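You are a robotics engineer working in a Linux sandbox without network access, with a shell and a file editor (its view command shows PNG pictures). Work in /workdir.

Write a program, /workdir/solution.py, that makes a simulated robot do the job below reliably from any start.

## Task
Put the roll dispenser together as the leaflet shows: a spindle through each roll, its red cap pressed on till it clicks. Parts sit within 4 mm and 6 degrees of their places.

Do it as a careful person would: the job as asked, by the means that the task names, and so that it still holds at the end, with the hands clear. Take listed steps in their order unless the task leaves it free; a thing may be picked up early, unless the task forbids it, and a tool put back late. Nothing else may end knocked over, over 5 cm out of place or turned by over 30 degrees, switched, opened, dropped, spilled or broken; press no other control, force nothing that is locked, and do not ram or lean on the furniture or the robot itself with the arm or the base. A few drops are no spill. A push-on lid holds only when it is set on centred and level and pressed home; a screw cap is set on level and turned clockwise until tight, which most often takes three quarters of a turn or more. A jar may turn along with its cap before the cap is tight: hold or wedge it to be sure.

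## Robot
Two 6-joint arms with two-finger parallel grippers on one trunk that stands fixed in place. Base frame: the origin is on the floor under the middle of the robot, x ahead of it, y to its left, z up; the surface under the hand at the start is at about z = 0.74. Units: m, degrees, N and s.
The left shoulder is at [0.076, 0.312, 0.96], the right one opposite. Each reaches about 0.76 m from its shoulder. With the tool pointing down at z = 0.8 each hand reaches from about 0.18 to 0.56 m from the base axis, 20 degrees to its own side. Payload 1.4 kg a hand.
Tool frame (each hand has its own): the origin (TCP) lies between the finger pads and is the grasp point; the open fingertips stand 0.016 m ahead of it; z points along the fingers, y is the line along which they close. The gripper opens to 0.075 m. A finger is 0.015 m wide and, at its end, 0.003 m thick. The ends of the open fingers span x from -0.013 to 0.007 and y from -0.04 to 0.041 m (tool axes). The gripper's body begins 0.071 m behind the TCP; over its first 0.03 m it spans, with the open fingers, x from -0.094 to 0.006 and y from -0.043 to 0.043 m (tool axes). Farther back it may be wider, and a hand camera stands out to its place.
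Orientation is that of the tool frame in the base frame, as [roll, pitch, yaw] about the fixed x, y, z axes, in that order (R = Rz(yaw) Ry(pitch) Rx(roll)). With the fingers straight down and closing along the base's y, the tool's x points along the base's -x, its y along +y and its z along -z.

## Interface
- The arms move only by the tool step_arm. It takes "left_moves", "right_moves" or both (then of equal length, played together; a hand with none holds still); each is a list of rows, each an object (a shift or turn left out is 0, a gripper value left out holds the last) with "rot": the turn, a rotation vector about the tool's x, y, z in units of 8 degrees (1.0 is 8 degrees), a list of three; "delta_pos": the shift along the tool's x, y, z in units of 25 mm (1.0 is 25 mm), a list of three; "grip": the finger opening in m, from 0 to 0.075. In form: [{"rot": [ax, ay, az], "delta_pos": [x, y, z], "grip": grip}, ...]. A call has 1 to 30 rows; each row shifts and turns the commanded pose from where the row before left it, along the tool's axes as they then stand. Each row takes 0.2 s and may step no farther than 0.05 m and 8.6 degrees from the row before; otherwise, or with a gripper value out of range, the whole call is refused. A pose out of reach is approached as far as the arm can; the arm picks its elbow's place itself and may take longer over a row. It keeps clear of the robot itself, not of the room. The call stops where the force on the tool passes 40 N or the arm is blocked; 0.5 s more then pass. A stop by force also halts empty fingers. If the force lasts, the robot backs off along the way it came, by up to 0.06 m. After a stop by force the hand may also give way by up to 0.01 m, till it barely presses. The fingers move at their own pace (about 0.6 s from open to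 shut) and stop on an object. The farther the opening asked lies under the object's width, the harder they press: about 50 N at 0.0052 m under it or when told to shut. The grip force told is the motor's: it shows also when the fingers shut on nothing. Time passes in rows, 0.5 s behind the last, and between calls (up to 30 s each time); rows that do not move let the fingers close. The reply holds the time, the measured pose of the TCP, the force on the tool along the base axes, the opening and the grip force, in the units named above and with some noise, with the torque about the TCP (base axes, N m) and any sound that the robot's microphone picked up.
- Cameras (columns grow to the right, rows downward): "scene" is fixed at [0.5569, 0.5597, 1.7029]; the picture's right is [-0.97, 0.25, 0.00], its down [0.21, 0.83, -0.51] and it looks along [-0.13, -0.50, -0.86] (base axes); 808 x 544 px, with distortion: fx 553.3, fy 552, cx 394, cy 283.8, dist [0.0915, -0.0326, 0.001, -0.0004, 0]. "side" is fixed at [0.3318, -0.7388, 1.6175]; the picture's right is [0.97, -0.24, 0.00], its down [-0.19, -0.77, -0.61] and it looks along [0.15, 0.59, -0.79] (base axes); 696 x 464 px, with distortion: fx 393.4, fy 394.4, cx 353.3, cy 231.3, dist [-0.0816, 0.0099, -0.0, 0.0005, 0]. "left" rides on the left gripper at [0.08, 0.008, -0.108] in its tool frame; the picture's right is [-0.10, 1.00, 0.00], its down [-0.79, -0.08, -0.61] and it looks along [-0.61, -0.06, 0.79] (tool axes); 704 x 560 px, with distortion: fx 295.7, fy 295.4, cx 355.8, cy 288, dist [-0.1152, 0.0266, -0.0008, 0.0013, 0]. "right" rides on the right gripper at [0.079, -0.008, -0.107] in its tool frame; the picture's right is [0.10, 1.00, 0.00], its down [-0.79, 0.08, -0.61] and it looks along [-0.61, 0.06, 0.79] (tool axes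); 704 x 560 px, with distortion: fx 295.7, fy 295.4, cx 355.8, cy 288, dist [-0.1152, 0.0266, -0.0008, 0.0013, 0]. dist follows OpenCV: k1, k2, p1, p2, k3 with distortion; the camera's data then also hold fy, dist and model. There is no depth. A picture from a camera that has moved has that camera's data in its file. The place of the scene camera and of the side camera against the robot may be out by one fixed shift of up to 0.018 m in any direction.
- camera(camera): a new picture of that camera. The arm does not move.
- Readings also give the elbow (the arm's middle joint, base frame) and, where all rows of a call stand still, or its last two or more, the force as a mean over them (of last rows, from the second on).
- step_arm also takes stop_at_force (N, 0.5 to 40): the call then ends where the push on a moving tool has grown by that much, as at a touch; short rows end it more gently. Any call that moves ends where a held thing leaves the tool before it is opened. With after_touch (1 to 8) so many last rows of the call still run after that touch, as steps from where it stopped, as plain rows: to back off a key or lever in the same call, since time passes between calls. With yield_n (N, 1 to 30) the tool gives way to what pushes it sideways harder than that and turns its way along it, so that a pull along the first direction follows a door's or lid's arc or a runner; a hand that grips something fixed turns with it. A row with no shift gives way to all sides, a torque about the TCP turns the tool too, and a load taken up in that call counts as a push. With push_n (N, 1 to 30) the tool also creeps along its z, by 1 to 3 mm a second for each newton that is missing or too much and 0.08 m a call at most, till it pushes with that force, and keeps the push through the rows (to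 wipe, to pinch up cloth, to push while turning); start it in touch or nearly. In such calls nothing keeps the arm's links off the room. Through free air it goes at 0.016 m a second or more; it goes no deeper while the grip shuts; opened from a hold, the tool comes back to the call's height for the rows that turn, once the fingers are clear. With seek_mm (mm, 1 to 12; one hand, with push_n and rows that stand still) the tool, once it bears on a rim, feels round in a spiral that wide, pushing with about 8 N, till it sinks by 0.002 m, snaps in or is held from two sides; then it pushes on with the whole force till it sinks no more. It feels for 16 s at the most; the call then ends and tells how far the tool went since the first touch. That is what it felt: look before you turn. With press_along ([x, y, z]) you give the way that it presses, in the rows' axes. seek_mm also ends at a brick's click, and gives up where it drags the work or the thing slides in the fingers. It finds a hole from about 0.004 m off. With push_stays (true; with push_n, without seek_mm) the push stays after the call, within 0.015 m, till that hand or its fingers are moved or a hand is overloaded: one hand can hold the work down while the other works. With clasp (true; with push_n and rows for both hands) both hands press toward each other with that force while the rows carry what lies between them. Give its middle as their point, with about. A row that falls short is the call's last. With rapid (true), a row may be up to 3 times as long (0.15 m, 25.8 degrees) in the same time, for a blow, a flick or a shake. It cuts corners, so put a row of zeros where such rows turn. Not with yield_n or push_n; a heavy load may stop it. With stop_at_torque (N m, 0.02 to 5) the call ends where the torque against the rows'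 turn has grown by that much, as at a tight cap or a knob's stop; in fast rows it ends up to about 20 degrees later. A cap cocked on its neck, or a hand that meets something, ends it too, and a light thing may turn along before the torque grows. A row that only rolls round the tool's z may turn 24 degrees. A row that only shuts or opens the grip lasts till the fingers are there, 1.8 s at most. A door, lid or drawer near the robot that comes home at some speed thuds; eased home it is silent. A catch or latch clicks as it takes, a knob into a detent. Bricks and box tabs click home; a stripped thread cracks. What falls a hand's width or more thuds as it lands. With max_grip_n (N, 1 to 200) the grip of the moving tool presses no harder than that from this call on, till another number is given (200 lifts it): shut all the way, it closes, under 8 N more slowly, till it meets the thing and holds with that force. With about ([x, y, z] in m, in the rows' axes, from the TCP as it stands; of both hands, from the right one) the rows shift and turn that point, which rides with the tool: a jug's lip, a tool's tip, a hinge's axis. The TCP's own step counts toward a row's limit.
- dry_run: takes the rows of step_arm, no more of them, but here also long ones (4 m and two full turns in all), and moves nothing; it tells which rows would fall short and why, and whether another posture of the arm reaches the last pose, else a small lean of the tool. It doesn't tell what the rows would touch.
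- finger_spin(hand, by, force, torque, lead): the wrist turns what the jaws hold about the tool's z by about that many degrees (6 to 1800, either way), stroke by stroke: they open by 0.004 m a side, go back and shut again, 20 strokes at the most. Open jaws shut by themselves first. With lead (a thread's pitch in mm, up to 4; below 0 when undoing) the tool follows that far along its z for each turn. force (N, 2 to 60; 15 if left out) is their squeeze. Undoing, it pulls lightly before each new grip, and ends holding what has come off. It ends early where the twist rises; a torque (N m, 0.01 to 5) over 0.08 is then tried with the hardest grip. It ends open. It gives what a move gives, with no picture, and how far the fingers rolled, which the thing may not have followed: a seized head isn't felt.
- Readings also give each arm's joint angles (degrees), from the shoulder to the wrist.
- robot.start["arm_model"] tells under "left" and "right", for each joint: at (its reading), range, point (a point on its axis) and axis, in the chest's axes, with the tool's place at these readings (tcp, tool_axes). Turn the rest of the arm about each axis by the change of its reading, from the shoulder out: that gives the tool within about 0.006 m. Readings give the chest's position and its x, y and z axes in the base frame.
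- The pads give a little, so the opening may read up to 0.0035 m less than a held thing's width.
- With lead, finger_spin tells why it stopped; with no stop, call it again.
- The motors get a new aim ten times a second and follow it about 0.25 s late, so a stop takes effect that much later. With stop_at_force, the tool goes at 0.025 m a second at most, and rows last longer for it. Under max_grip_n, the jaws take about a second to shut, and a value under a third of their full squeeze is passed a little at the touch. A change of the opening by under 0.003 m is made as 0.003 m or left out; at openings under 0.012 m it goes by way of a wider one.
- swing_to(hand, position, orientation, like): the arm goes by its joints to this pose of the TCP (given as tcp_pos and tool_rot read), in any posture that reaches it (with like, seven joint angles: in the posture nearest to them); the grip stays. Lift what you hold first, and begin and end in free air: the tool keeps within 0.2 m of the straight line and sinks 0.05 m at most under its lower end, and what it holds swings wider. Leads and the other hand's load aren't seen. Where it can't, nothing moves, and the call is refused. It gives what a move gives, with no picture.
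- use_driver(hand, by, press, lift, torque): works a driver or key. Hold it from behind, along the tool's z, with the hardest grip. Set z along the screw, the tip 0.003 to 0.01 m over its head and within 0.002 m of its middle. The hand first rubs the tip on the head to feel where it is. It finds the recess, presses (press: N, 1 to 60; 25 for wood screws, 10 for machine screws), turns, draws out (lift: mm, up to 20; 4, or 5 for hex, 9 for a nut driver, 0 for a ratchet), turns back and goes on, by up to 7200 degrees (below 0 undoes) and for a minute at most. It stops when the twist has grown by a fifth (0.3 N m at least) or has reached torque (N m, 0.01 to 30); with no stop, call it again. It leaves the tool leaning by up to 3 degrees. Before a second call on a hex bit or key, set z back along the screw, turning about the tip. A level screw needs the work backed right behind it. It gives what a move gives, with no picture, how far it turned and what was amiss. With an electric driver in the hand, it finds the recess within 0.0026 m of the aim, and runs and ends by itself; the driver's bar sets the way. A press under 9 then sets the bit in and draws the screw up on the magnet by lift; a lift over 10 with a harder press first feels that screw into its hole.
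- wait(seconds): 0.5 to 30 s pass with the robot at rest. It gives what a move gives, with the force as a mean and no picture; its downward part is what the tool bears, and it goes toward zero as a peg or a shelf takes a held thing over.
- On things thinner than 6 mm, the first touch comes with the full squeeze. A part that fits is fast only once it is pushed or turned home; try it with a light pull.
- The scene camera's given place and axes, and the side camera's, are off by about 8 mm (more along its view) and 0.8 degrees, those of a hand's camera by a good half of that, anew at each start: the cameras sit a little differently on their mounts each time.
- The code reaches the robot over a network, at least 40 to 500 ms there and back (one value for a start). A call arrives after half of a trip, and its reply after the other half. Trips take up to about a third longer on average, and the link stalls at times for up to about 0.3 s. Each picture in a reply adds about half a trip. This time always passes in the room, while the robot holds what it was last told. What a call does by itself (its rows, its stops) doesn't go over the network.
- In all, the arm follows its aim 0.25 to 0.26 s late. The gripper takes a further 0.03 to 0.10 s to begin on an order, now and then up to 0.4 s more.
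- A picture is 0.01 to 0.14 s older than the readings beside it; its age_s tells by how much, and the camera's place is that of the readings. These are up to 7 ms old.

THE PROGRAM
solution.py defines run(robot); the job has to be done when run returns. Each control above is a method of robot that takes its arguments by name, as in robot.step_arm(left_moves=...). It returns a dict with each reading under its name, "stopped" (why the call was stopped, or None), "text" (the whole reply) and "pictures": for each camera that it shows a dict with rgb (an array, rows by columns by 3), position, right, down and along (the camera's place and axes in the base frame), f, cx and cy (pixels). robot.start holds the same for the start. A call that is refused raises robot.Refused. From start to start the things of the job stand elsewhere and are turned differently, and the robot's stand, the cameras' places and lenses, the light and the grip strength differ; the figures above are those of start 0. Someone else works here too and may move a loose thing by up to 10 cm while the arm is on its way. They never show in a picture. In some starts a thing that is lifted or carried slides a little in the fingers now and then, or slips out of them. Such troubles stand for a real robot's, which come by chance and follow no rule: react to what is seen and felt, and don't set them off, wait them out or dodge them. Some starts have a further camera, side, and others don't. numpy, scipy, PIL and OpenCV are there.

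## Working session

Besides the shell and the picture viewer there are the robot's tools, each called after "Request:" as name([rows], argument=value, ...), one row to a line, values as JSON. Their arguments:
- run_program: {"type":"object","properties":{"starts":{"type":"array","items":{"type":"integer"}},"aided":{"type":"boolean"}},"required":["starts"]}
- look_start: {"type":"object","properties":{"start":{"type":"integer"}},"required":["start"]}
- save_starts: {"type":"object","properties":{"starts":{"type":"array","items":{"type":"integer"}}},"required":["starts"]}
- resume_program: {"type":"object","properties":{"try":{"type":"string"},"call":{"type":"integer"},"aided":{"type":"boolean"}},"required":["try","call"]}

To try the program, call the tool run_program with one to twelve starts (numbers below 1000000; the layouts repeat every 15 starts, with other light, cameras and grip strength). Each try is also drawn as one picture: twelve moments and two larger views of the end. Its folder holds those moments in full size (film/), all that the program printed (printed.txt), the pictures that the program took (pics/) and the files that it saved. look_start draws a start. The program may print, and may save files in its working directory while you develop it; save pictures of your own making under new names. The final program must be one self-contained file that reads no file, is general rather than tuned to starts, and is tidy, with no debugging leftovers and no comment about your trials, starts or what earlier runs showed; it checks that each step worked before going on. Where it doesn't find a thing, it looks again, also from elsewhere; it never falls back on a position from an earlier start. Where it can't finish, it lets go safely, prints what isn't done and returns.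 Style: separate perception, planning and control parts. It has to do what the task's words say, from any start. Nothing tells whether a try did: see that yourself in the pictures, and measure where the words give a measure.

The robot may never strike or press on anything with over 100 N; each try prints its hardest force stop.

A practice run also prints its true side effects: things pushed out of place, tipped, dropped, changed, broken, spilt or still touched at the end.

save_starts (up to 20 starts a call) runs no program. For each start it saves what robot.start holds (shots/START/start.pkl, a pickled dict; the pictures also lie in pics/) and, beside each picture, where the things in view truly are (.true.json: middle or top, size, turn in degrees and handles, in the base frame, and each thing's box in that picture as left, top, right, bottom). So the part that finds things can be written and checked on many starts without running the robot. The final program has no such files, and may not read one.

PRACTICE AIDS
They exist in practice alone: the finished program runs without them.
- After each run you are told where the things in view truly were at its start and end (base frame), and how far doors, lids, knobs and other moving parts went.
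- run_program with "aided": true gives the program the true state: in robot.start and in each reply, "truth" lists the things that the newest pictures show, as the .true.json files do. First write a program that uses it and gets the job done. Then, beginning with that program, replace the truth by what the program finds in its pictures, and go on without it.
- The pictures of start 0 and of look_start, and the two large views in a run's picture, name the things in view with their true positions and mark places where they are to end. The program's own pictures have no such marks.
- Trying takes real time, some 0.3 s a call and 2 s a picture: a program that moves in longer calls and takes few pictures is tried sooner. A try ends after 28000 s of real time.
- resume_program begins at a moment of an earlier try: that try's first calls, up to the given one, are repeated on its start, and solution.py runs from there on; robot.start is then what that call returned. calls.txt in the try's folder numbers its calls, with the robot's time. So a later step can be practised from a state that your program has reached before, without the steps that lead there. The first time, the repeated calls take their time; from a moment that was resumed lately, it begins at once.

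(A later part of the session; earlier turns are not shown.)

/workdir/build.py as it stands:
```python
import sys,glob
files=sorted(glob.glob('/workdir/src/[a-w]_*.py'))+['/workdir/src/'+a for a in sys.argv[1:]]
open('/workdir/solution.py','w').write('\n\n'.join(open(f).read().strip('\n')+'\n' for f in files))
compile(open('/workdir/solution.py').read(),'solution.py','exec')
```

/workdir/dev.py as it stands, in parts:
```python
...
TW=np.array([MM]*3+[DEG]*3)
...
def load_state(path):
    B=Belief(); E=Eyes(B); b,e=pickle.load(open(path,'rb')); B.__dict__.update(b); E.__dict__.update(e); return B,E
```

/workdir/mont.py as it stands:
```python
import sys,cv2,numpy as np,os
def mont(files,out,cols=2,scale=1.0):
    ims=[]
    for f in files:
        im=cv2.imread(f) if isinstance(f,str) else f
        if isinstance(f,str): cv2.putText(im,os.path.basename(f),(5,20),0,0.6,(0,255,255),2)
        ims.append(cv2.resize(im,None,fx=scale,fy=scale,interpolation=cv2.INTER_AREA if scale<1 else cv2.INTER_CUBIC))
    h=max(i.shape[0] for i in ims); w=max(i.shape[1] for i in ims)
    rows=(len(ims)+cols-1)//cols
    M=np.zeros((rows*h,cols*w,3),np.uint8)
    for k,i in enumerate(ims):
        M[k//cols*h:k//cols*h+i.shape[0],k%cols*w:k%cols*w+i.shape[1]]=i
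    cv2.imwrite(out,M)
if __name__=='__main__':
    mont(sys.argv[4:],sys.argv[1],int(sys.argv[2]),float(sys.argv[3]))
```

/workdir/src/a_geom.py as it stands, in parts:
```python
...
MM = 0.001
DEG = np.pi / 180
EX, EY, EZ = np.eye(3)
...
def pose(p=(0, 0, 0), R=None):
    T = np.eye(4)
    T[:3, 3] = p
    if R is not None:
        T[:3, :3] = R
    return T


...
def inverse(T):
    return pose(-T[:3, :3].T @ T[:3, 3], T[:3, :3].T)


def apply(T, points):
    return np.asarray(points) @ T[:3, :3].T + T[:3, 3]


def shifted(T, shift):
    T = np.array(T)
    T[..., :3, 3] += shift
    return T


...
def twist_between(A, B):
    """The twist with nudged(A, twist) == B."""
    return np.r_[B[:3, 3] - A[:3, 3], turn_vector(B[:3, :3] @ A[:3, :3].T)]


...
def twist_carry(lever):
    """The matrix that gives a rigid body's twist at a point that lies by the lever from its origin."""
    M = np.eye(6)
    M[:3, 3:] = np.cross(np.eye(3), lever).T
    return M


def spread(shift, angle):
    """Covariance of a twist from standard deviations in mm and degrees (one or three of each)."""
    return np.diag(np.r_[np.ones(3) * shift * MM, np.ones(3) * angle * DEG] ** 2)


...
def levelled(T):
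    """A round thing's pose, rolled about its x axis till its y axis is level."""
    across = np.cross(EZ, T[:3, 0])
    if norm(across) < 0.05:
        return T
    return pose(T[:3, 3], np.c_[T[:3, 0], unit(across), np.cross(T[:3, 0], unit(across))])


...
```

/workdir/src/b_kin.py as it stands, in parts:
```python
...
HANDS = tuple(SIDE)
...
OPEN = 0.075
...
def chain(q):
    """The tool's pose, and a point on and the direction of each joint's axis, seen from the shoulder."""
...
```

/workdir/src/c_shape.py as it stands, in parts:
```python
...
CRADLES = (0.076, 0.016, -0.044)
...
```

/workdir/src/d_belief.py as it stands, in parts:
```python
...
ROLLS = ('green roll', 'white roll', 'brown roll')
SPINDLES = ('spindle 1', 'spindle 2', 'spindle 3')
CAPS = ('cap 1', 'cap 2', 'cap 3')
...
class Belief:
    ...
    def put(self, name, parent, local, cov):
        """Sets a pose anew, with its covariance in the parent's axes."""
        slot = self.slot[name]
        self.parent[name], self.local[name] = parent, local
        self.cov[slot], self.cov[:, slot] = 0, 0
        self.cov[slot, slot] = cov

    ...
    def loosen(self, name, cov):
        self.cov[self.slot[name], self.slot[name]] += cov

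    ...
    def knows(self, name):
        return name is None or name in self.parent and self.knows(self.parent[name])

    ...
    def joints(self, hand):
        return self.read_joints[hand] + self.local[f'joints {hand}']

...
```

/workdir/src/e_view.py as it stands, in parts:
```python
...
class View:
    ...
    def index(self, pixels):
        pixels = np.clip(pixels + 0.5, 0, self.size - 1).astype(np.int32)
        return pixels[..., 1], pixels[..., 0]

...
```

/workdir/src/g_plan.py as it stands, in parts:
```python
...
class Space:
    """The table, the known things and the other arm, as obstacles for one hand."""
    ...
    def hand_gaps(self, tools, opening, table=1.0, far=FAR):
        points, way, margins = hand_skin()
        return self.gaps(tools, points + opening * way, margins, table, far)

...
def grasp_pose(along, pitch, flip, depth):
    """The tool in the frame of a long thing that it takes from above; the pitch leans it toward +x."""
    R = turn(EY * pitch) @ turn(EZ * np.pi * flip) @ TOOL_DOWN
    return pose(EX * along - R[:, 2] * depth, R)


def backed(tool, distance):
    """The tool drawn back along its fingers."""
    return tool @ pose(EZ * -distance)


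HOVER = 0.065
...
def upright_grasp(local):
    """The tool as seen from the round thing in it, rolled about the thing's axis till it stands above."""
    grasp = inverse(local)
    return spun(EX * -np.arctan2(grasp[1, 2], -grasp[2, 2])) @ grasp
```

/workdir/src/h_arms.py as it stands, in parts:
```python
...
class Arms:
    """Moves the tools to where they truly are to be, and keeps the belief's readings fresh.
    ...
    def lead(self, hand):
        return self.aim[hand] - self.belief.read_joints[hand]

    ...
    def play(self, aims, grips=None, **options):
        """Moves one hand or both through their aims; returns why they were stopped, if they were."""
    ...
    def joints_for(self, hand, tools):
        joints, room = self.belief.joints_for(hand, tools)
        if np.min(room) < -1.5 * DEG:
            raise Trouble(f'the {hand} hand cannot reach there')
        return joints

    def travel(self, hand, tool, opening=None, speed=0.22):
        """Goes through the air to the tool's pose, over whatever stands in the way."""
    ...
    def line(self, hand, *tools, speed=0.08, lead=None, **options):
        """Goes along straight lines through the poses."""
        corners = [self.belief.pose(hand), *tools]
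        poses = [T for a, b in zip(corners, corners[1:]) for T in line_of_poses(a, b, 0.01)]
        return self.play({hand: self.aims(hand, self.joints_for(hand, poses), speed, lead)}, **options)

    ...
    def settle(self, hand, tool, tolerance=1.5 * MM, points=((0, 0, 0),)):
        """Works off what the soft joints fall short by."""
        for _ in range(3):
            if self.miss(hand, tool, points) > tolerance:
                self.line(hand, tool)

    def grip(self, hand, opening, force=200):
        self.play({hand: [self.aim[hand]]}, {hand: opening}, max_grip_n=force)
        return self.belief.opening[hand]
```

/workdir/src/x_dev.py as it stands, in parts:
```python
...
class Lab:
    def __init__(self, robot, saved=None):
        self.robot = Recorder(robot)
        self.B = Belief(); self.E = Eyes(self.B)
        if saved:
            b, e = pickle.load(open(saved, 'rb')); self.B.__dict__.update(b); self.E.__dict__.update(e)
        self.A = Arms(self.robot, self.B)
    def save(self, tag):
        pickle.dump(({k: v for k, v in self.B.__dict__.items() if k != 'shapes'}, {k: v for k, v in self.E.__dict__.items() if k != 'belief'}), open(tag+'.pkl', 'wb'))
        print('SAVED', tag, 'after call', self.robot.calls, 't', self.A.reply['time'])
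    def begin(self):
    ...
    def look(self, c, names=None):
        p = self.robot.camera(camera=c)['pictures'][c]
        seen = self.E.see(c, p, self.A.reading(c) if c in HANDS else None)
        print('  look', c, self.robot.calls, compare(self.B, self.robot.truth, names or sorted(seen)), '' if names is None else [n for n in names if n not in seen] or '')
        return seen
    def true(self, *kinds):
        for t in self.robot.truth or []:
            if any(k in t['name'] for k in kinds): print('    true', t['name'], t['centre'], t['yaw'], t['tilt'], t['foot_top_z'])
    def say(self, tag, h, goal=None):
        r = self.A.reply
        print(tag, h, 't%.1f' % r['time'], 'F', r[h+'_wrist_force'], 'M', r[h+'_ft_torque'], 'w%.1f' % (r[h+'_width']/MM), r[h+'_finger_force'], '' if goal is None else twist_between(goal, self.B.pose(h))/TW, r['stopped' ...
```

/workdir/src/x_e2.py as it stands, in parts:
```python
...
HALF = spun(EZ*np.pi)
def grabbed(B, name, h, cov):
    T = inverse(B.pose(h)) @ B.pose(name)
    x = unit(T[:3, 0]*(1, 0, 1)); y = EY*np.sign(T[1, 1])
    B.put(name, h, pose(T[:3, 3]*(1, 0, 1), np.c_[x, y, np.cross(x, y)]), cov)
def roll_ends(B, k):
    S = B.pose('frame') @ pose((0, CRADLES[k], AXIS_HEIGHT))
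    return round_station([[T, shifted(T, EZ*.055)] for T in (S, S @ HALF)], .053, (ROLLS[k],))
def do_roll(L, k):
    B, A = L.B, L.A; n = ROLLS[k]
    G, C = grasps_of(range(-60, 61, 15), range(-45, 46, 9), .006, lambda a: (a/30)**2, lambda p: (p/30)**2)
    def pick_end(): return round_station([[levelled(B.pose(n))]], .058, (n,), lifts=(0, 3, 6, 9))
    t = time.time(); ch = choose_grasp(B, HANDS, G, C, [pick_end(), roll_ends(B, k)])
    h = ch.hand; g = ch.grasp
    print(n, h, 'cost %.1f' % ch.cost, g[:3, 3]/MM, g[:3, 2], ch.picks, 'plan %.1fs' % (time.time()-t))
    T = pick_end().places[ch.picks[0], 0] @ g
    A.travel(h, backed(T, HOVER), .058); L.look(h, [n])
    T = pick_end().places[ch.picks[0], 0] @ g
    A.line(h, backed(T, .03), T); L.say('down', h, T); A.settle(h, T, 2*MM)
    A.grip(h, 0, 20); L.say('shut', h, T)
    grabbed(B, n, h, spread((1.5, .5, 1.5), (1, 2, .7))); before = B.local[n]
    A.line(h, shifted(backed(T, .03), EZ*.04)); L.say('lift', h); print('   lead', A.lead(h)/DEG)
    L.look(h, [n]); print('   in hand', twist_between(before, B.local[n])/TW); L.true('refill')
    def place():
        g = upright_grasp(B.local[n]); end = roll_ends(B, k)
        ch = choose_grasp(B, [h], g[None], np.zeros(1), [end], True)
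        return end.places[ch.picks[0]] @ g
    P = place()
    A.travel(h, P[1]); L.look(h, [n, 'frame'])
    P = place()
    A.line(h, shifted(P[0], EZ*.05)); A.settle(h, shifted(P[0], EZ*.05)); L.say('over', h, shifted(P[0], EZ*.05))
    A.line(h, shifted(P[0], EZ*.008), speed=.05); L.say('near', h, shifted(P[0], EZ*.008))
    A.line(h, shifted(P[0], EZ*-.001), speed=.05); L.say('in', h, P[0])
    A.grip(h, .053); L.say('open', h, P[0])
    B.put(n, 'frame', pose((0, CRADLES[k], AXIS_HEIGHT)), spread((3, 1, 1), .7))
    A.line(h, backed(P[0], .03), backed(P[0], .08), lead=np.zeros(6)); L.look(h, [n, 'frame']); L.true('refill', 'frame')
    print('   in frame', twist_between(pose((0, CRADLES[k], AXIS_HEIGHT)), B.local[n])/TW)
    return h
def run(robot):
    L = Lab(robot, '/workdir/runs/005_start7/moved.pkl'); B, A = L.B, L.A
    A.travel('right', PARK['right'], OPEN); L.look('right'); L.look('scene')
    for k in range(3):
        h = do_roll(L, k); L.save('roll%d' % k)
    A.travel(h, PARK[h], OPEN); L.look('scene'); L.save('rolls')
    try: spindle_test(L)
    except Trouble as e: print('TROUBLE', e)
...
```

View /workdir/v/a.png

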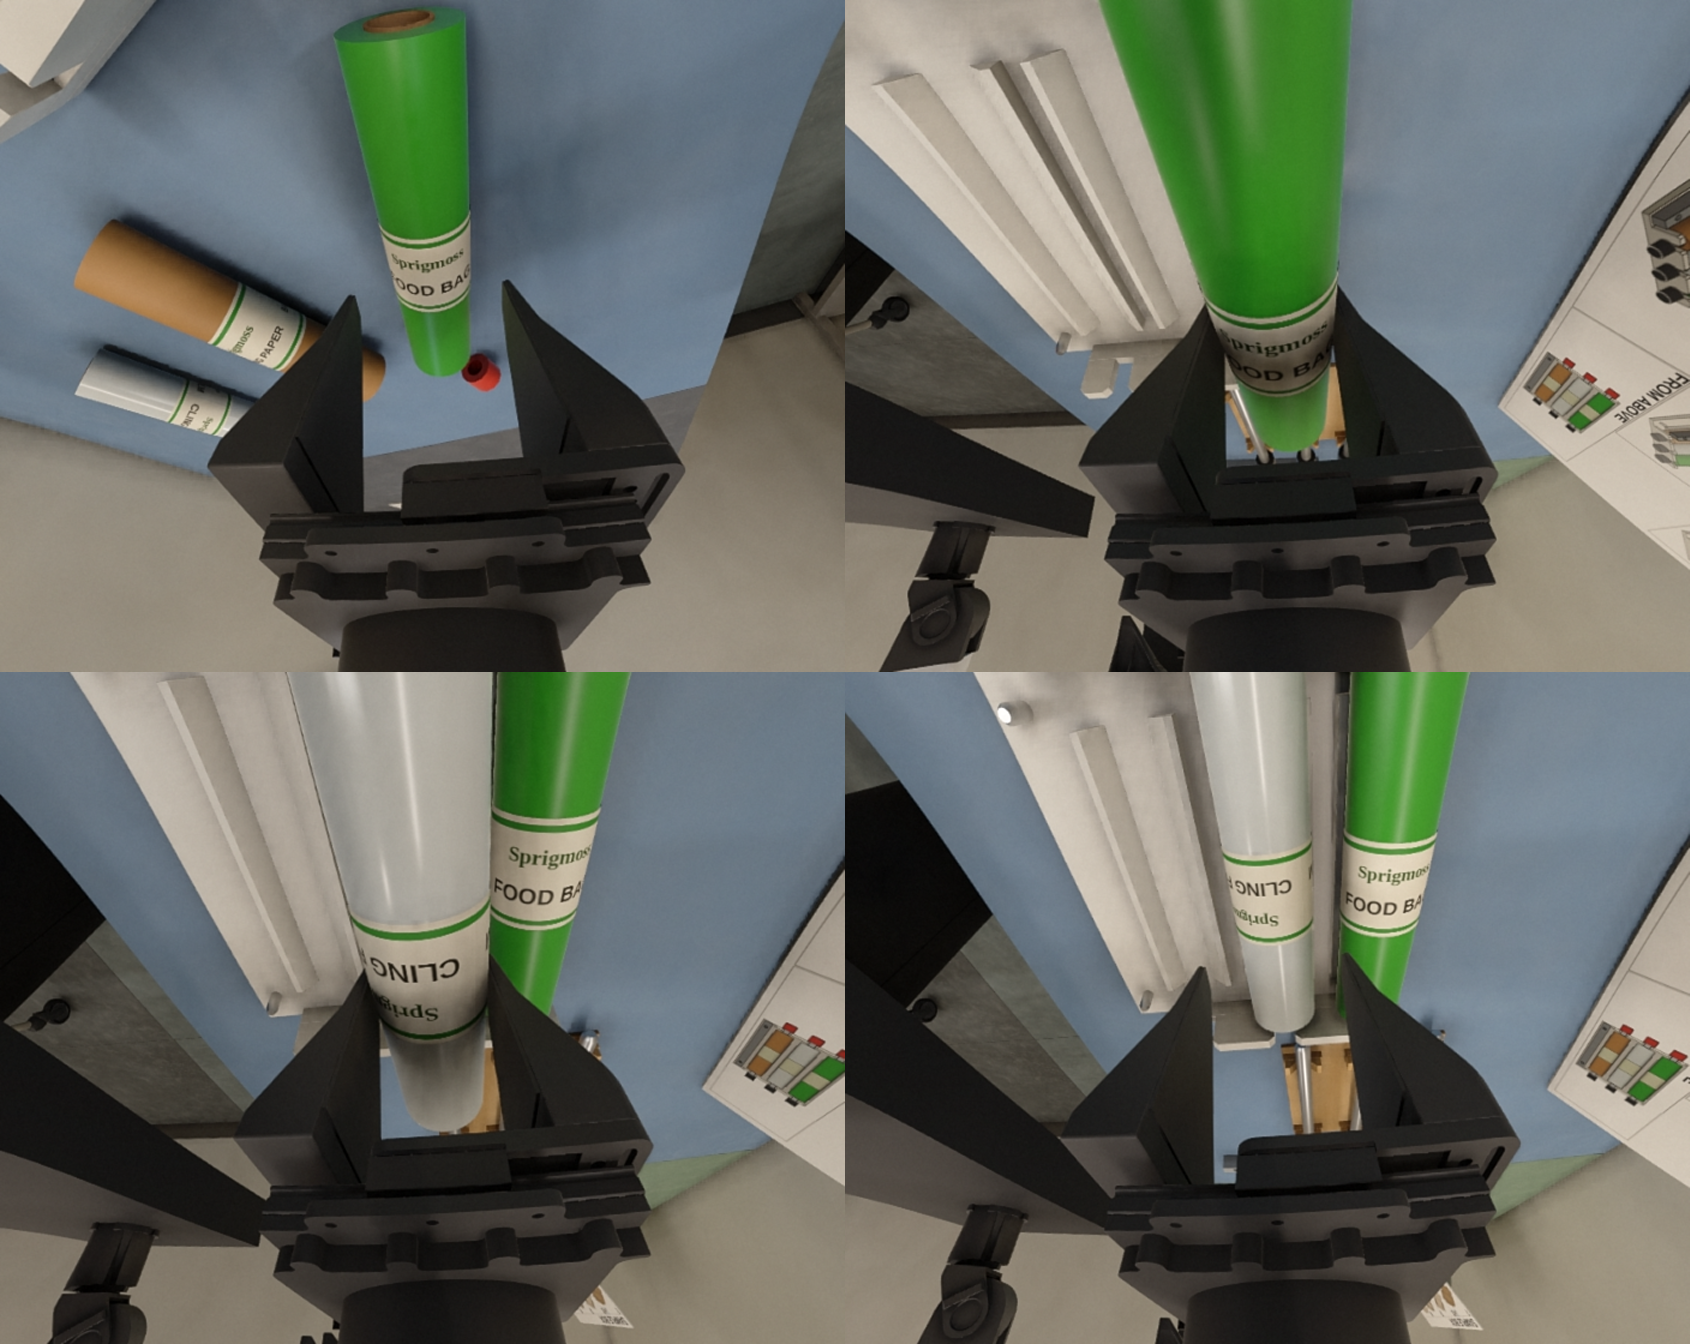

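```bash
cd /workdir; python3 - <<'EOF'
s=open('src/x_dev.py').read()
s=s.replace("""        p = self.robot.camera(camera=c)['pictures'][c]
""","""        p = self.robot.camera(camera=c)['pictures'][c]
        pickle.dump(self.state(), open('pre%d.pkl' % self.robot.calls, 'wb'))
""").replace("""    def save(self, tag):
        pickle.dump(({k: v for k, v in self.B.__dict__.items() if k != 'shapes'}, {k: v for k, v in self.E.__dict__.items() if k != 'belief'}), open(tag+'.pkl', 'wb'))
""","""    def state(self):
        return {k: v for k, v in self.B.__dict__.items() if k != 'shapes'}, {k: v for k, v in self.E.__dict__.items() if k != 'belief'}, self.A.aim
    def save(self, tag):
        pickle.dump(self.state(), open(tag+'.pkl', 'wb'))
""").replace("b, e = pickle.load(open(saved, 'rb'));","b, e, *aim = pickle.load(open(saved, 'rb'));").replace("        self.A = Arms(self.robot, self.B)\n","        self.A = Arms(self.robot, self.B)\n        if saved and aim: self.A.aim = aim[0]\n")
s=s.replace("'chest')) and","'chest')) and 'joints allow' not in k and")
open('src/x_dev.py','w').write(s)
s=open('dev.py').read().replace("b,e=pickle.load(open(path,'rb'))","b,e=pickle.load(open(path,'rb'))[:2]"); open('dev.py','w').write(s)
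s=open('src/x_e2.py').read()
s=s[:s.index('def run(robot)')].replace("range(-45, 46, 9), .006","range(-45, 46, 9), .008").replace("shifted(T, EZ*.055)] for T in (S, S @ HALF)]","shifted(T, EZ*.055)] for T in (shifted(S, EZ*.002), shifted(S @ HALF, EZ*.002))]").replace("shifted(P[0], EZ*-.001)","shifted(P[0], EZ*-.002)")
s+='''
K = np.array([200, 200, 200, 11, 11, 11.])
def spindle_at(B, k, s, dz): return B.pose('frame') @ pose((s+.133, CRADLES[k], .0355+dz))
def observer(B): return B.pose('frame') @ pose((-0.09, 0.0, 0.19)) @ HALF @ grasp_pose(0, 38*DEG, 1, 0)
def where(B, n): return inverse(B.pose('frame')) @ B.pose(n)
def tipsay(B, n, k):
    T = where(B, n); print('    tip', (apply(T, (-.133, 0, 0))-(0, CRADLES[k], .0355))/MM, 'knob', (apply(T, (.111, 0, 0))-(0, CRADLES[k], .0355))/MM, 'roll', (B.local[ROLLS[k]][:3, 3]-(0, CRADLES[k], .0355))/MM)
def do_spindle(L, n, k, pitch, many):
    B, A = L.B, L.A; h = 'right'
    g = grasp_pose(.122, pitch*DEG, 0, .003)
    A.travel(h, backed(levelled(B.pose(n)) @ g, HOVER), .044); L.look(h, [n])
    T = levelled(B.pose(n)) @ g
    A.line(h, backed(T, .03), T); L.say('down', h, T); A.settle(h, T, 1.5*MM)
    A.grip(h, 0); L.say('shut', h, T)
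    grabbed(B, n, h, spread((1.5, .5, 1.5), (1, 1, .7))); before = B.local[n]
    B.loosen(n, twist_carry(before[:3, 3]) @ spread(0, (0, 3, 0)) @ twist_carry(before[:3, 3]).T)
    A.line(h, shifted(T, EZ*.06), speed=.05); L.say('lift', h, shifted(T, EZ*.06)); print('   lead', A.lead(h)/DEG)
    L.look(h, [n]); print('   in hand', twist_between(before, B.local[n])/TW); L.true('spindle')
    L.save('hold%d' % k)
    tool = lambda s, dz: spindle_at(B, k, s, dz) @ upright_grasp(B.local[n])
    pts = [(0, 0, 0), apply(B.local[n], (-.133, 0, 0))]
    A.travel(h, tool(.112, .045)); L.look('left', [n, 'frame']); print('   in hand', twist_between(before, B.local[n])/TW); tipsay(B, n, k)
    A.line(h, tool(.109, .030)); A.settle(h, tool(.109, .030), 2*MM, pts); tipsay(B, n, k)
    A.line(h, tool(.108, .010), tool(.106, -.001), speed=.03); L.say('slot', h); tipsay(B, n, k)
    if many: L.look('left', [n, 'frame']); print('   in hand', twist_between(before, B.local[n])/TW); tipsay(B, n, k)
    A.line(h, tool(.09, 0), tool(.07, .001), speed=.03); L.say('enter', h); tipsay(B, n, k); print('   lead', A.lead(h)/DEG)
    A.line(h, tool(-.09, .002), speed=.07); L.say('through', h); tipsay(B, n, k); print('   lead', A.lead(h)/DEG)
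    L.save('through%d' % k)
    A.line(h, tool(-.12, .002), tool(-.131, .001), speed=.03); L.say('home', h); tipsay(B, n, k); print('   lead', A.lead(h)/DEG)
    L.look('left', [n, 'frame', ROLLS[k]]); tipsay(B, n, k); L.true('spindle', 'frame', 'refill')
    T = B.pose(h); A.grip(h, .042); L.say('open', h, T)
    B.put(n, 'frame', pose((where(B, n)[0, 3], CRADLES[k], .0355)), spread((3, 1, 1), .5))
    A.line(h, backed(T, .03), backed(T, .07), lead=np.zeros(6)); L.look(h, [n, 'frame']); tipsay(B, n, k); L.true('spindle')
    L.save('spindle%d' % k)
def jac(B, h, point):
    T, p, a = chain(B.joints(h)); S = B.pose('shoulder '+h)
    return np.cross(a @ S[:3, :3].T, point-apply(S, p))
def do_cap(L, n, sp, k, pitch):
    B, A = L.B, L.A; h = 'left'; o = 'right'
    if B.pose(n)[1, 0] > 0: B.local[n] = B.local[n] @ HALF
    g = grasp_pose(-.002, -pitch*DEG, 1, .006)
    A.travel(h, backed(levelled(B.pose(n)) @ g, .05), .044); L.look(h, [n])
    T = levelled(B.pose(n)) @ g
    A.line(h, backed(T, .025), T, speed=.05); L.say('down', h, T); A.settle(h, T, 1.5*MM)
    A.grip(h, 0); L.say('shut', h, T)
    grabbed(B, n, h, spread((1.5, .5, 1.5), (1, 2, 1.5))); before = B.local[n]
    A.line(h, shifted(T, EZ*.07)); L.look(h, [n]); print('   in hand', twist_between(before, B.local[n])/TW); L.true('cap')
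    Tk = levelled(B.pose(sp)) @ grasp_pose(.123, pitch*DEG, 0, .003)
    A.travel(o, backed(Tk, .05), .042); A.line(o, Tk); A.settle(o, Tk); A.grip(o, 0); L.say('knob', o, Tk)
    tool = lambda x, dz=0: B.pose('frame') @ pose((x, CRADLES[k], .0355+dz)) @ upright_grasp(B.local[n])
    A.travel(h, tool(-.155, .03)); A.line(h, tool(-.152)); L.look(h, [n, sp, 'frame']); tipsay(B, sp, k)
    A.line(h, tool(-.148), speed=.03); A.settle(h, tool(-.148), 1*MM); L.say('lined', h, tool(-.148))
    L.save('lined%d' % k)
    for x in (-.140, -.133, -.128):
        A.line(h, tool(x), speed=.02); L.say('on', h, tool(x)); print('   lead', A.lead(h)/DEG, 'cap', where(B, n)[:3, 3]/MM)
    L.look(h, [n, sp, 'frame']); L.true('cap')
    L.save('on%d' % k)
    ax = B.pose('frame')[:3, 0]; base = {x: B.read_joints[x].copy() for x in HANDS}; T0 = {x: B.pose(x) for x in HANDS}
    J = {h: jac(B, h, B.pose(n)[:3, 3]) @ ax, o: -jac(B, o, B.pose(o)[:3, 3]) @ ax}
    for F in (5, 10, 15, 20, 25, 30):
        A.play({x: [(A.aim[x]+base[x]+J[x]*F/K)/2, base[x]+J[x]*F/K] for x in HANDS})
        print('F', F, 'cap', where(B, n)[:3, 3]/MM)
        for x in HANDS: L.say('  ', x, T0[x]); print('      lead', A.lead(x)/DEG, 'tau', J[x]*F)
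        if A.reply['stopped'] or 'click' in A.reply['text']: break
    L.look(h, [n, sp, 'frame']); L.true('cap', 'spindle', 'frame')
    A.play({x: list(np.linspace(A.aim[x], B.read_joints[x], 5)[1:]) for x in HANDS})
    for x in HANDS: L.say('relaxed', x, T0[x])
    B.put(n, 'frame', where(B, n), spread(3, 2))
    for x in HANDS:
        T = B.pose(x); A.grip(x, .042); A.line(x, backed(T, .05), lead=np.zeros(6))
    L.look(h, [n, sp, 'frame']); L.true('cap', 'spindle', 'frame', 'refill'); tipsay(B, sp, k); print('cap', where(B, n)[:3, 3]/MM)
    L.save('cap%d' % k)
def run(robot):
    L = Lab(robot, '/workdir/runs/006_start7/roll1.pkl'); B, A = L.B, L.A
    R = B.pose('rest'); R = R if R[1, 0] < 0 else R @ HALF
    for n, y in zip(SPINDLES, (-.06, 0, .06)): B.put(n, None, R @ pose((.011, y, .021)), spread((2, 2, .4), (.1, .1, 1)))
    do_roll(L, 2); L.save('rolls')
    A.travel('left', observer(B), OPEN)
    do_spindle(L, SPINDLES[0], 2, 25, True)
    do_spindle(L, SPINDLES[1], 1, 10, False)
    n = min([c for c in CAPS if B.knows(c)], key=lambda c: B.pose(c)[0, 3])
    do_cap(L, n, SPINDLES[0], 2, 33)
'''
open('src/x_e3.py','w').write(s)
EOF
python3 build.py x_dev.py x_e3.py; cat > t6.py <<'EOF'
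exec(open('dev.py').read()); exec(open('src/x_e3.py').read())
B,E=load_state('runs/006_start7/roll1.pkl'); F=B.pose('frame')
def ck(tag,h,T,skip=()): q,r=B.joints_for(h,T); print(tag,q/DEG,r/DEG,Space(B,h,skip,False).hand_gaps(T,.042)/MM)
R = B.pose('rest'); R = R if R[1, 0] < 0 else R @ HALF
for n, y in zip(SPINDLES, (-.06, 0, .06)): B.put(n, None, R @ pose((.011, y, .021)), spread((2, 2, .4), (.1, .1, 1)))
ck('obs','left',observer(B))
for n,k,p in ((SPINDLES[0],2,25),(SPINDLES[1],1,10),(SPINDLES[0],2,33)):
    g=grasp_pose(.122,p*DEG,0,.003); ck('pick','right',B.pose(n)@g,[n])
    for s in (.11,-.131): ck('ins','right',spindle_at(B,k,s,0)@g,[n])
n = min([c for c in CAPS if B.knows(c)], key=lambda c: B.pose(c)[0, 3]); g = grasp_pose(-.002, -33*DEG, 1, .006)
ck('cap','left',levelled(B.pose(n)@HALF)@g,[n])
for x in (-.155,-.125): ck('cap','left',F@pose((x,CRADLES[2],.0355))@g)
EOF
python3 t6.py
```

```text
obs [-16.36  21.22  93.81  53.34 -36.6  -69.3 ] 33.417969024287736 [30.]
pick [-26.11  56.92  80.63  55.22  21.98 -60.25] 26.25364946097821 [3.96]
ins [-24.59  38.84 112.55  40.25  22.59 -62.97] 42.21758517919906 [18.13]
ins [  17.81   32.69  123.97   15.7    24.16 -109.34] 6.42043291175363 [0.07]
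pick [-18.59  60.17  67.48  56.45   9.42 -69.83] 19.681453948646134 [7.64]
ins [-15.55  40.29 101.95  41.08   9.73 -73.99] 36.91676634539506 [-2.06]
ins [  20.51   40.5   101.29   35.1     9.8  -110.6 ] 5.163007198612184 [2.83]
pick [-28.15  62.49  74.14  61.71  28.24 -56.1 ] 23.011543724918923 [-3.56]
ins [-27.24  44.01 108.38  44.85  28.91 -58.23] 40.127999559842635 [3.32]
ins [  14.8    35.06  125.96   10.07   32.19 -107.31] 8.451610790924462 [-0.53]
cap [ 36.52  65.72  70.02  69.46 -22.74  41.22] 17.36431030428664 [2.02]
cap [  4.3   36.28 122.64  24.87 -33.1   84.99] 35.3897372656037 [24.27]
cap [ -1.15  35.53 124.09  20.59 -33.29  91.51] 28.872672202628536 [3.52]
```

```bash
cd /workdir; sed -i 's/g = grasp_pose(.122, pitch\*DEG, 0, .003)/g = grasp_pose(.122+pitch*.0001, pitch*DEG, 0, .005)/; s/grasp_pose(.123, pitch\*DEG, 0, .003)/grasp_pose(.1255, pitch*DEG, 0, .005)/' src/x_e3.py; python3 build.py x_dev.py x_e3.py
```

```text
(no output)
```

Request:
resume_program(try="006_start7", call=65, aided=true)

```text
start 7: the program ran to its end; ended at 271 s after 90 calls; force stops 0; side effects: none; picture: runs/007_start7/film.png
truly, at the start (base frame, m): dispenser frame middle [0.534, 0.027, 0.769], turned -89.0 degrees; baking paper refill middle [0.553, 0.294, 0.762], turned -73.0 degrees; cling film refill middle [0.713, 0.355, 0.762], turned 105.0 degrees; food bag refill middle [0.419, 0.291, 0.762], turned -111.0 degrees; spindle middle [0.45, -0.252, 0.761], turned 2.0 degrees; spindle middle [0.51, -0.25, 0.761], turned 2.0 degrees; spindle middle [0.57, -0.248, 0.761], turned 2.0 degrees; guide bar middle [0.426, -0.439, 0.751], turned -4.0 degrees; end cap middle [0.39, 0.435, 0.754], turned -7.0 degrees; end cap middle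 [0.443, 0.444, 0.754], turned 10.0 degrees; end cap middle [0.611, 0.448, 0.754], turned 16.0 degrees; spindle rest middle [0.509, -0.239, 0.752], turned -88.0 degrees
truly, at the end (base frame, m): dispenser frame middle [0.414, 0.04, 0.769], turned -89.0 degrees; baking paper refill middle [0.37, 0.044, 0.776], turned 91.0 degrees; cling film refill middle [0.43, 0.042, 0.776], turned -89.0 degrees; food bag refill middle [0.49, 0.044, 0.776], turned 91.0 degrees; spindle middle [0.37, 0.036, 0.776], turned 1.0 degrees; spindle middle [0.43, 0.013, 0.774], turned 9.0 degrees; spindle middle [0.57, -0.248, 0.761], turned 2.0 degrees; guide bar middle [0.426, -0.439, 0.751], turned -4.0 degrees; end cap middle [0.368, 0.167, 0.776], turned 1.0 degrees; end cap middle [0.443, 0.444, 0.754], turned 10.0 degrees; end cap middle [0.611, 0.448, 0.754], turned 16.0 degrees; spindle rest middle [0.509, -0.239, 0.752], turned -88.0 degrees; leaflet middle [0.813, -0.044, 0.873], turned -79.0 degrees
ap [-122.1  -45.1   37.4]
   left t260.9 F [3.8, 30.5, -1.0] M [-0.03, -0.01, -0.2] w26.7 58.7 [-0.1 -6.1  2.1 -1.1 -0.7 -0.5] 
      lead [ -1.6   0.1  -0.4   0.3 -14.9  -0.3] tau [-7.8 -0.2 -0.3 -0.1 -3.  -0. ]
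   right t260.9 F [-2.9, -28.8, 0.3] M [0.03, -0.03, 0.02] w26.7 59.0 [-1.8  6.   2.4  1.1  0.5  1. ] 
      lead [ 1.6 -0.7  0.1 -6.6 13.1 -0.2] tau [ 7.6 -1.1 -2.4 -1.1  2.8  0. ]
F 30 cap [-120.8  -45.4   37.5]
   left t262.1 F [0.6, 35.4, -0.4] M [0.05, 0.0, -0.1] w26.7 58.8 [-0.4 -7.3  2.2 -1.3 -0.8 -0.7] 
      lead [ -1.9   0.1  -0.5   0.5 -17.8  -0.3] tau [-9.4 -0.2 -0.3 -0.2 -3.7 -0. ]
   right t262.1 F [-2.0, -35.2, -1.4] M [-0.06, 0.01, 0.07] w26.7 59.5 [-2.1  7.3  3.   1.3  0.3  1.1] 
      lead [ 1.8 -0.7 -0.2 -7.3 15.9 -0.1] tau [ 9.2 -1.3 -2.9 -1.3  3.3  0. ]
  look left 84 c3:6,-8,1/0 s1:7,-2,0/0 frame:6,-2,0/0 ['spindle 1', 'frame']
    true dispenser frame [0.414, 0.04, 0.769] -89.0 0 [0.74, 0.798]
    true spindle [0.37, 0.035, 0.776] 0.0 90 [0.76, 0.792]
    true spindle [0.43, 0.013, 0.774] 10.0 91 [0.757, 0.792]
    true spindle [0.57, -0.248, 0.761] 2.0 90 [0.746, 0.776]
    true end cap [0.368, 0.166, 0.776] 0.0 90 [0.761, 0.792]
    true end cap [0.443, 0.444, 0.754] 10.0 90 [0.738, 0.77]
    true end cap [0.611, 0.448, 0.754] 16.0 90 [0.738, 0.77]
    true spindle rest [0.509, -0.239, 0.752] -88.0 0 [0.74, 0.764]
relaxed left t265.3 F [-0.1, 9.7, 3.3] M [-0.27, 0.02, -0.08] w26.7 59.0 [ 1.3 -2.1 -1.3  0.3 -1.2 -0.1] 
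relaxed right t265.3 F [-0.4, -9.7, 6.6] M [-0.14, -0.01, 0.0] w26.7 59.1 [-1.4  1.7 -0.7  0.1  0.7  0.6] 
  look left 90 c3:7,-2,-1/0 s1:7,-3,0/-1 frame:6,-2,0/0 ['spindle 1']
    true dispenser frame [0.414, 0.04, 0.769] -89.0 0 [0.74, 0.798]
    true baking paper refill [0.37, 0.044, 0.776] 91.0 0 [0.754, 0.798]
    true cling film refill [0.43, 0.042, 0.776] -89.0 45 [0.745, 0.807]
    true food bag refill [0.49, 0.044, 0.776] 91.0 2 [0.754, 0.799]
    true spindle [0.37, 0.036, 0.776] 1.0 90 [0.76, 0.792]
    true spindle [0.43, 0.013, 0.774] 9.0 91 [0.757, 0.792]
    true spindle [0.57, -0.248, 0.761] 2.0 90 [0.746, 0.776]
    true end cap [0.368, 0.167, 0.776] 1.0 90 [0.76, 0.791]
    true end cap [0.443, 0.444, 0.754] 10.0 90 [0.738, 0.77]
    true end cap [0.611, 0.448, 0.754] 16.0 90 [0.738, 0.77]
    true spindle rest [0.509, -0.239, 0.752] -88.0 0 [0.74, 0.764]
    tip [-128.5    1.1   -0.2] knob [115.5   0.1  -0.4] roll [-1.1 -0.1 -0. ]
cap [-126.9  -44.9   34.7]
SAVED cap2 after call 90 t 270.7
```

```bash
cd /workdir; cat runs/007*/printed.txt | cut -c1-200 | grep -v refill | head -120
```

```text
brown roll left cost 0.3 [0. 0. 8.] [ 0.  0. -1.] [np.int64(24), np.int64(6)] plan 0.4s
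  look left 2 brown:9,-3,0/-1 
down left t138.5 F [-0.6, 0.4, 1.8] M [-0.03, 0.03, 0.02] w57.8 0.1 [ 2.5  0.   3.1 -0.1 -0.2 -0.4] 
shut left t142.3 F [0.9, -0.7, 1.0] M [0.01, 0.0, 0.0] w43.7 17.9 [ 1.1  0.8  1.7  0.1 -0.4  0.3] 
lift left t144.1 F [0.2, -0.6, -2.5] M [-0.01, -0.03, 0.0] w43.7 17.0  
   lead [-0.1 -0.  -1.1  0.8 -0.3 -0.4]
  look left 8 brown:7,-2,3/-1 
   in hand [-2.  -0.1 -1.3  0.   0.2  0.3]
  look left 10 brown:7,-6,0/0 frame:6,-2,0/0 
over left t152.9 F [1.9, -3.0, -0.5] M [0.0, 0.08, 0.02] w43.7 17.5 [ 0.1  1.1 -0.2 -0.2  0.1 -0.1] 
near left t154.7 F [-0.7, -0.1, 0.1] M [0.0, 0.03, 0.01] w43.7 17.6 [ 0.4  0.1  2.3 -0.5 -0.2 -0.1] 
in left t155.8 F [-1.9, 2.9, 2.6] M [-0.13, 0.01, -0.05] w43.7 18.2 [-0.4  0.6 -1.4  0.4 -0.  -0.4] 
open left t157.0 F [-0.2, -0.6, 0.8] M [-0.02, 0.0, 0.0] w52.7 0.1 [ 0.   1.1 -1.3  0.5  0.1 -0.3] 
  look left 16 brown:7,-6,-2/0 frame:7,-2,0/0 
    true dispenser frame [0.414, 0.04, 0.769] -89.0 0 [0.74, 0.798]
   in frame [-0.5  0.2 -1.   0.   1.3 -0. ]
SAVED rolls after call 16 t 158.9
  look right 19 s1:2,-2,1/0 
down right t167.6 F [-0.5, -0.7, 0.9] M [-0.01, 0.04, 0.02] w44.0 0.1 [ 0.5 -1.   2.4 -0.4  0.2 -0.3] 
shut right t169.6 F [1.0, -0.4, 0.3] M [0.0, 0.02, -0.02] w27.0 58.9 [ 0.5 -0.3 -0.7  0.4  0.2 -0.4] 
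lift right t171.8 F [3.0, -1.0, -1.0] M [-0.05, -0.01, -0.01] w27.0 59.1 [ 0.7 -0.3 -2.1 -0.2 -0.  -0.1] 
   lead [-0.  -0.7  0.5  0.3  0.3  0.1]
  look right 24 s1:5,-4,-6/-21 
   in hand [-3.9  0.2  3.1  0.5 -2.5 -0.4]
    true spindle [0.448, -0.253, 0.818] 23.0 91 [0.802, 0.834]
    true spindle [0.51, -0.25, 0.761] 2.0 90 [0.746, 0.776]
    true spindle [0.57, -0.248, 0.761] 2.0 90 [0.746, 0.776]
    true spindle rest [0.509, -0.239, 0.752] -88.0 0 [0.74, 0.764]
SAVED hold2 after call 24 t 171.8
  look left 26 s1:3,-3,0/46 frame:6,-2,0/0 
   in hand [-1.9  0.1 -0.3  0.6 -0.  -0.5]
    tip [111.9  -5.9  55.7] knob [355.7  -2.6  46.7] roll [-0.5  0.1 -0.9]
    tip [110.    1.2  28.8] knob [354.    1.3  29.5] roll [-0.5  0.1 -0.9]
slot right t179.8 F [-1.7, -0.3, 0.9] M [-0.05, 0.02, -0.07] w27.0 58.9  
    tip [106.   -1.   -1.1] knob [350.   -0.6  -0.3] roll [-0.5  0.1 -0.9]
  look left 30 s1:4,-2,-1/-4 frame:6,-2,0/0 
   in hand [-2.   0.1 -0.2  0.7 -0.1 -0.4]
    tip [106.1  -0.4  -1.5] knob [350.1  -0.5  -0.4] roll [-0.5  0.1 -0.8]
enter right t183.2 F [1.6, -0.1, -1.7] M [-0.1, -0.01, 0.0] w27.0 58.8  
    tip [70.8 -0.5 -1.1] knob [314.8  -0.2  -1.5] roll [-0.5  0.1 -0.8]
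   lead [ 0.  -1.   0.7  0.1  0.6 -0.2]
through right t186.4 F [2.0, -0.7, -1.3] M [-0.08, 0.01, -0.01] w27.0 58.9  
    tip [-88.1  -0.2   1.2] knob [155.9  -1.3   2.5] roll [-0.5  0.1 -0.8]
   lead [ 0.2 -0.4  0.1  0.3  0.9 -0.1]
SAVED through2 after call 32 t 186.4
home right t188.8 F [-1.4, -7.4, 3.1] M [0.21, 0.01, 0.05] w27.0 58.8  
    tip [-129.1   -1.9   -2.1] knob [114.9  -1.3  -0. ] roll [-0.5  0.1 -0.8]
   lead [ 0.3 -0.4  0.2 -0.4  1.2 -0.4]
  look left 34 s1:5,-2,-2/-9 frame:6,-2,0/0 brown:6,-6,-1/-1 ['spindle 1']
    tip [-129.1   -2.    -2.1] knob [114.9  -1.3  -0. ] roll [-0.5 -0.  -0.7]
    true dispenser frame [0.414, 0.04, 0.769] -89.0 0 [0.74, 0.798]
    true spindle [0.37, 0.036, 0.777] 10.0 90 [0.761, 0.792]
    true spindle [0.51, -0.25, 0.761] 2.0 90 [0.746, 0.776]
    true spindle [0.57, -0.248, 0.761] 2.0 90 [0.746, 0.776]
    true spindle rest [0.509, -0.239, 0.752] -88.0 0 [0.74, 0.764]
open right t191.2 F [-1.4, -2.2, 1.6] M [0.01, -0.01, 0.07] w41.8 0.0 [-0.4  2.9  1.3  0.7  0.1  0.1] 
  look right 37 s1:6,-2,0/0 frame:6,-2,0/0 
    tip [-129.     0.     0.1] knob [115.   -0.2   0.2] roll [-1.2  0.1  0.1]
    true spindle [0.37, 0.036, 0.776] 1.0 90 [0.76, 0.792]
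    true spindle [0.51, -0.25, 0.761] 2.0 90 [0.746, 0.776]
    true spindle [0.57, -0.248, 0.761] 2.0 90 [0.746, 0.776]
    true spindle rest [0.509, -0.239, 0.752] -88.0 0 [0.74, 0.764]
SAVED spindle2 after call 37 t 193.0
  look right 39 s2:4,-4,0/0 
down right t199.2 F [-2.7, 1.2, 0.7] M [0.01, 0.02, 0.01] w44.8 0.0 [-0.6  0.4  0.4  0.2 -0.   0.5] 
shut right t200.4 F [2.6, -0.7, 2.3] M [0.06, -0.01, 0.01] w26.7 59.1 [-0.5  1.  -0.7  0.6  0.2  0.4] 
lift right t202.6 F [2.7, -1.0, -1.3] M [-0.08, 0.01, 0.03] w26.7 58.8 [-1.6 -1.2 -3.5 -0.4  0.1 -0. ] 
   lead [ 0.1 -0.5 -0.2  0.8 -0.3 -0.3]
  look right 43 s2:2,-2,14/-8 
   in hand [  4.9  -0.1 -12.9   0.    5.9  -0.4]
    true spindle [0.37, 0.036, 0.776] 1.0 90 [0.76, 0.792]
    true spindle [0.508, -0.251, 0.815] 10.0 91 [0.799, 0.832]
    true spindle [0.57, -0.248, 0.761] 2.0 90 [0.746, 0.776]
    true spindle rest [0.509, -0.239, 0.752] -88.0 0 [0.74, 0.764]
SAVED hold1 after call 43 t 202.6
  look left 45 s2:4,0,8/-53 frame:6,-2,0/0 
   in hand [ 4.5  0.1 -8.1 -0.7  3.8 -0.2]
    tip [113.2   1.8  35.6] knob [357.    0.5  45.2] roll [-0.8 -0.2  0.4]
    tip [109.6   1.1  28.7] knob [353.6   1.3  29.2] roll [-0.8 -0.2  0.4]
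slot right t212.4 F [1.5, 0.2, 0.6] M [0.12, 0.02, -0.06] w26.7 59.2  
    tip [100.1  -2.4  12.6] knob [343.9  -1.2   3.4] roll [-0.8 -0.2  0.4]
enter right t214.3 F [1.0, -0.7, -0.6] M [0.2, 0.02, 0.02] w26.7 59.5  
    tip [68.3 -2.3  3.7] knob [312.3  -1.1   0.1] roll [-0.8 -0.2  0.4]
   lead [ 0.1 -0.8  0.5 -0.2 -1.  -0.4]
through right t217.4 F [-0.6, -0.7, -0.4] M [-0.01, -0.05, 0.03] w26.7 59.5  
    tip [-86.9  -1.1   0.9] knob [157.   -0.2   3.7] roll [-0.8 -0.2  0.4]
   lead [ 0.2  0.  -0.2  0.1 -0.2 -0.7]
SAVED through1 after call 52 t 217.4
home right t219.8 F [-0.7, -12.9, 11.6] M [0.14, 0.02, 0.22] w26.7 59.5  
    tip [-110.    -2.2  -25.4] knob [132.9  -1.7  -2.6] roll [-0.8 -0.2  0.4]
   lead [ 0.7  0.3  0.2 -2.9  4.7 -1.4]
  look left 54 s2:3,3,-12/-9 frame:6,-2,1/0 white:6,-3,0/0 ['spindle 2']
    tip [-110.    -2.2  -25.4] knob [132.9  -1.7  -2.6] roll [-0.8 -0.2  0.3]
    true dispenser frame [0.414, 0.04, 0.769] -89.0 0 [0.74, 0.798]
    true spindle [0.37, 0.036, 0.776] 1.0 90 [0.76, 0.792]
    true spindle [0.431, 0.012, 0.775] 10.0 91 [0.757, 0.792]
    true spindle [0.57, -0.248, 0.761] 2.0 90 [0.746, 0.776]
    true spindle rest [0.509, -0.239, 0.752] -88.0 0 [0.74, 0.764]
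open right t222.3 F [-0.8, -1.2, 0.6] M [-0.07, 0.03, 0.06] w41.8 0.2 [ 2.6 20.1  2.2  5.  -0.6 -0.1] 
  look right 57 s2:6,24,2/-10 frame:6,-2,0/0 ['spindle 2']
    tip [-131.6    0.    -0. ] knob [112.4   0.   -0. ] roll [-0.8 -0.2  0.4]
    true spindle [0.37, 0.036, 0.776] 1.0 90 [0.76, 0.792]
    true spindle [0.43, 0.012, 0.774] 11.0 91 [0.757, 0.792]
    true spindle [0.57, -0.248, 0.761] 2.0 90 [0.746, 0.776]
    true spindle rest [0.509, -0.239, 0.752] -88.0 0 [0.74, 0.764]
SAVED spindle1 after call 57 t 224.1
  look left 59 c3:10,-1,0/0 
down left t233.1 F [-0.2, 0.1, 1.4] M [-0.03, 0.03, -0.05] w43.7 0.0 [ 0.7  0.8  1.   0.4  0.4 -0.3] 
shut left t234.7 F [2.0, 2.9, 1.6] M [0.05, 0.01, -0.04] w26.7 59.3 [ 0.1 -0.2  1.3  0.   0.3  0.1] 
  look left 63 c3:10,-2,1/0 
   in hand [ 0.3 -0.1 -0.7 -0.1  0.7  0.3]
    true end cap [0.391, 0.436, 0.819] -7.0 90 [0.803, 0.835]
    true end cap [0.443, 0.444, 0.754] 10.0 90 [0.738, 0.77]
    true end cap [0.611, 0.448, 0.754] 16.0 90 [0.738, 0.77]
knob right t243.0 F [-1.3, 0.2, 2.5] M [0.13, 0.0, 0.03] w26.7 59.5 [-1.   1.1 -0.7  0.3  0.4  0.2] 
  look left 70 c3:8,-3,-1/4 s1:7,-3,0/-1 frame:6,-2,0/0 ['frame']
    tip [-128.5    1.2   -0. ] knob [115.5   0.1  -0.4] roll [-1.  -0.1 -0. ]
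lined left t250.3 F [-0.2, 1.4, -1.1] M [-0.01, 0.0, -0.06] w26.7 58.8 [ 0.4 -0.2 -0.2 -0.2 -0.   0. ] 
SAVED lined2 after call 73 t 250.3
on left t251.4 F [0.3, -0.7, -0.3] M [0.0, 0.0, -0.04] w26.7 59.0 [-0.7  0.5 -0.1 -0.2  0.4 -0.1] 
```

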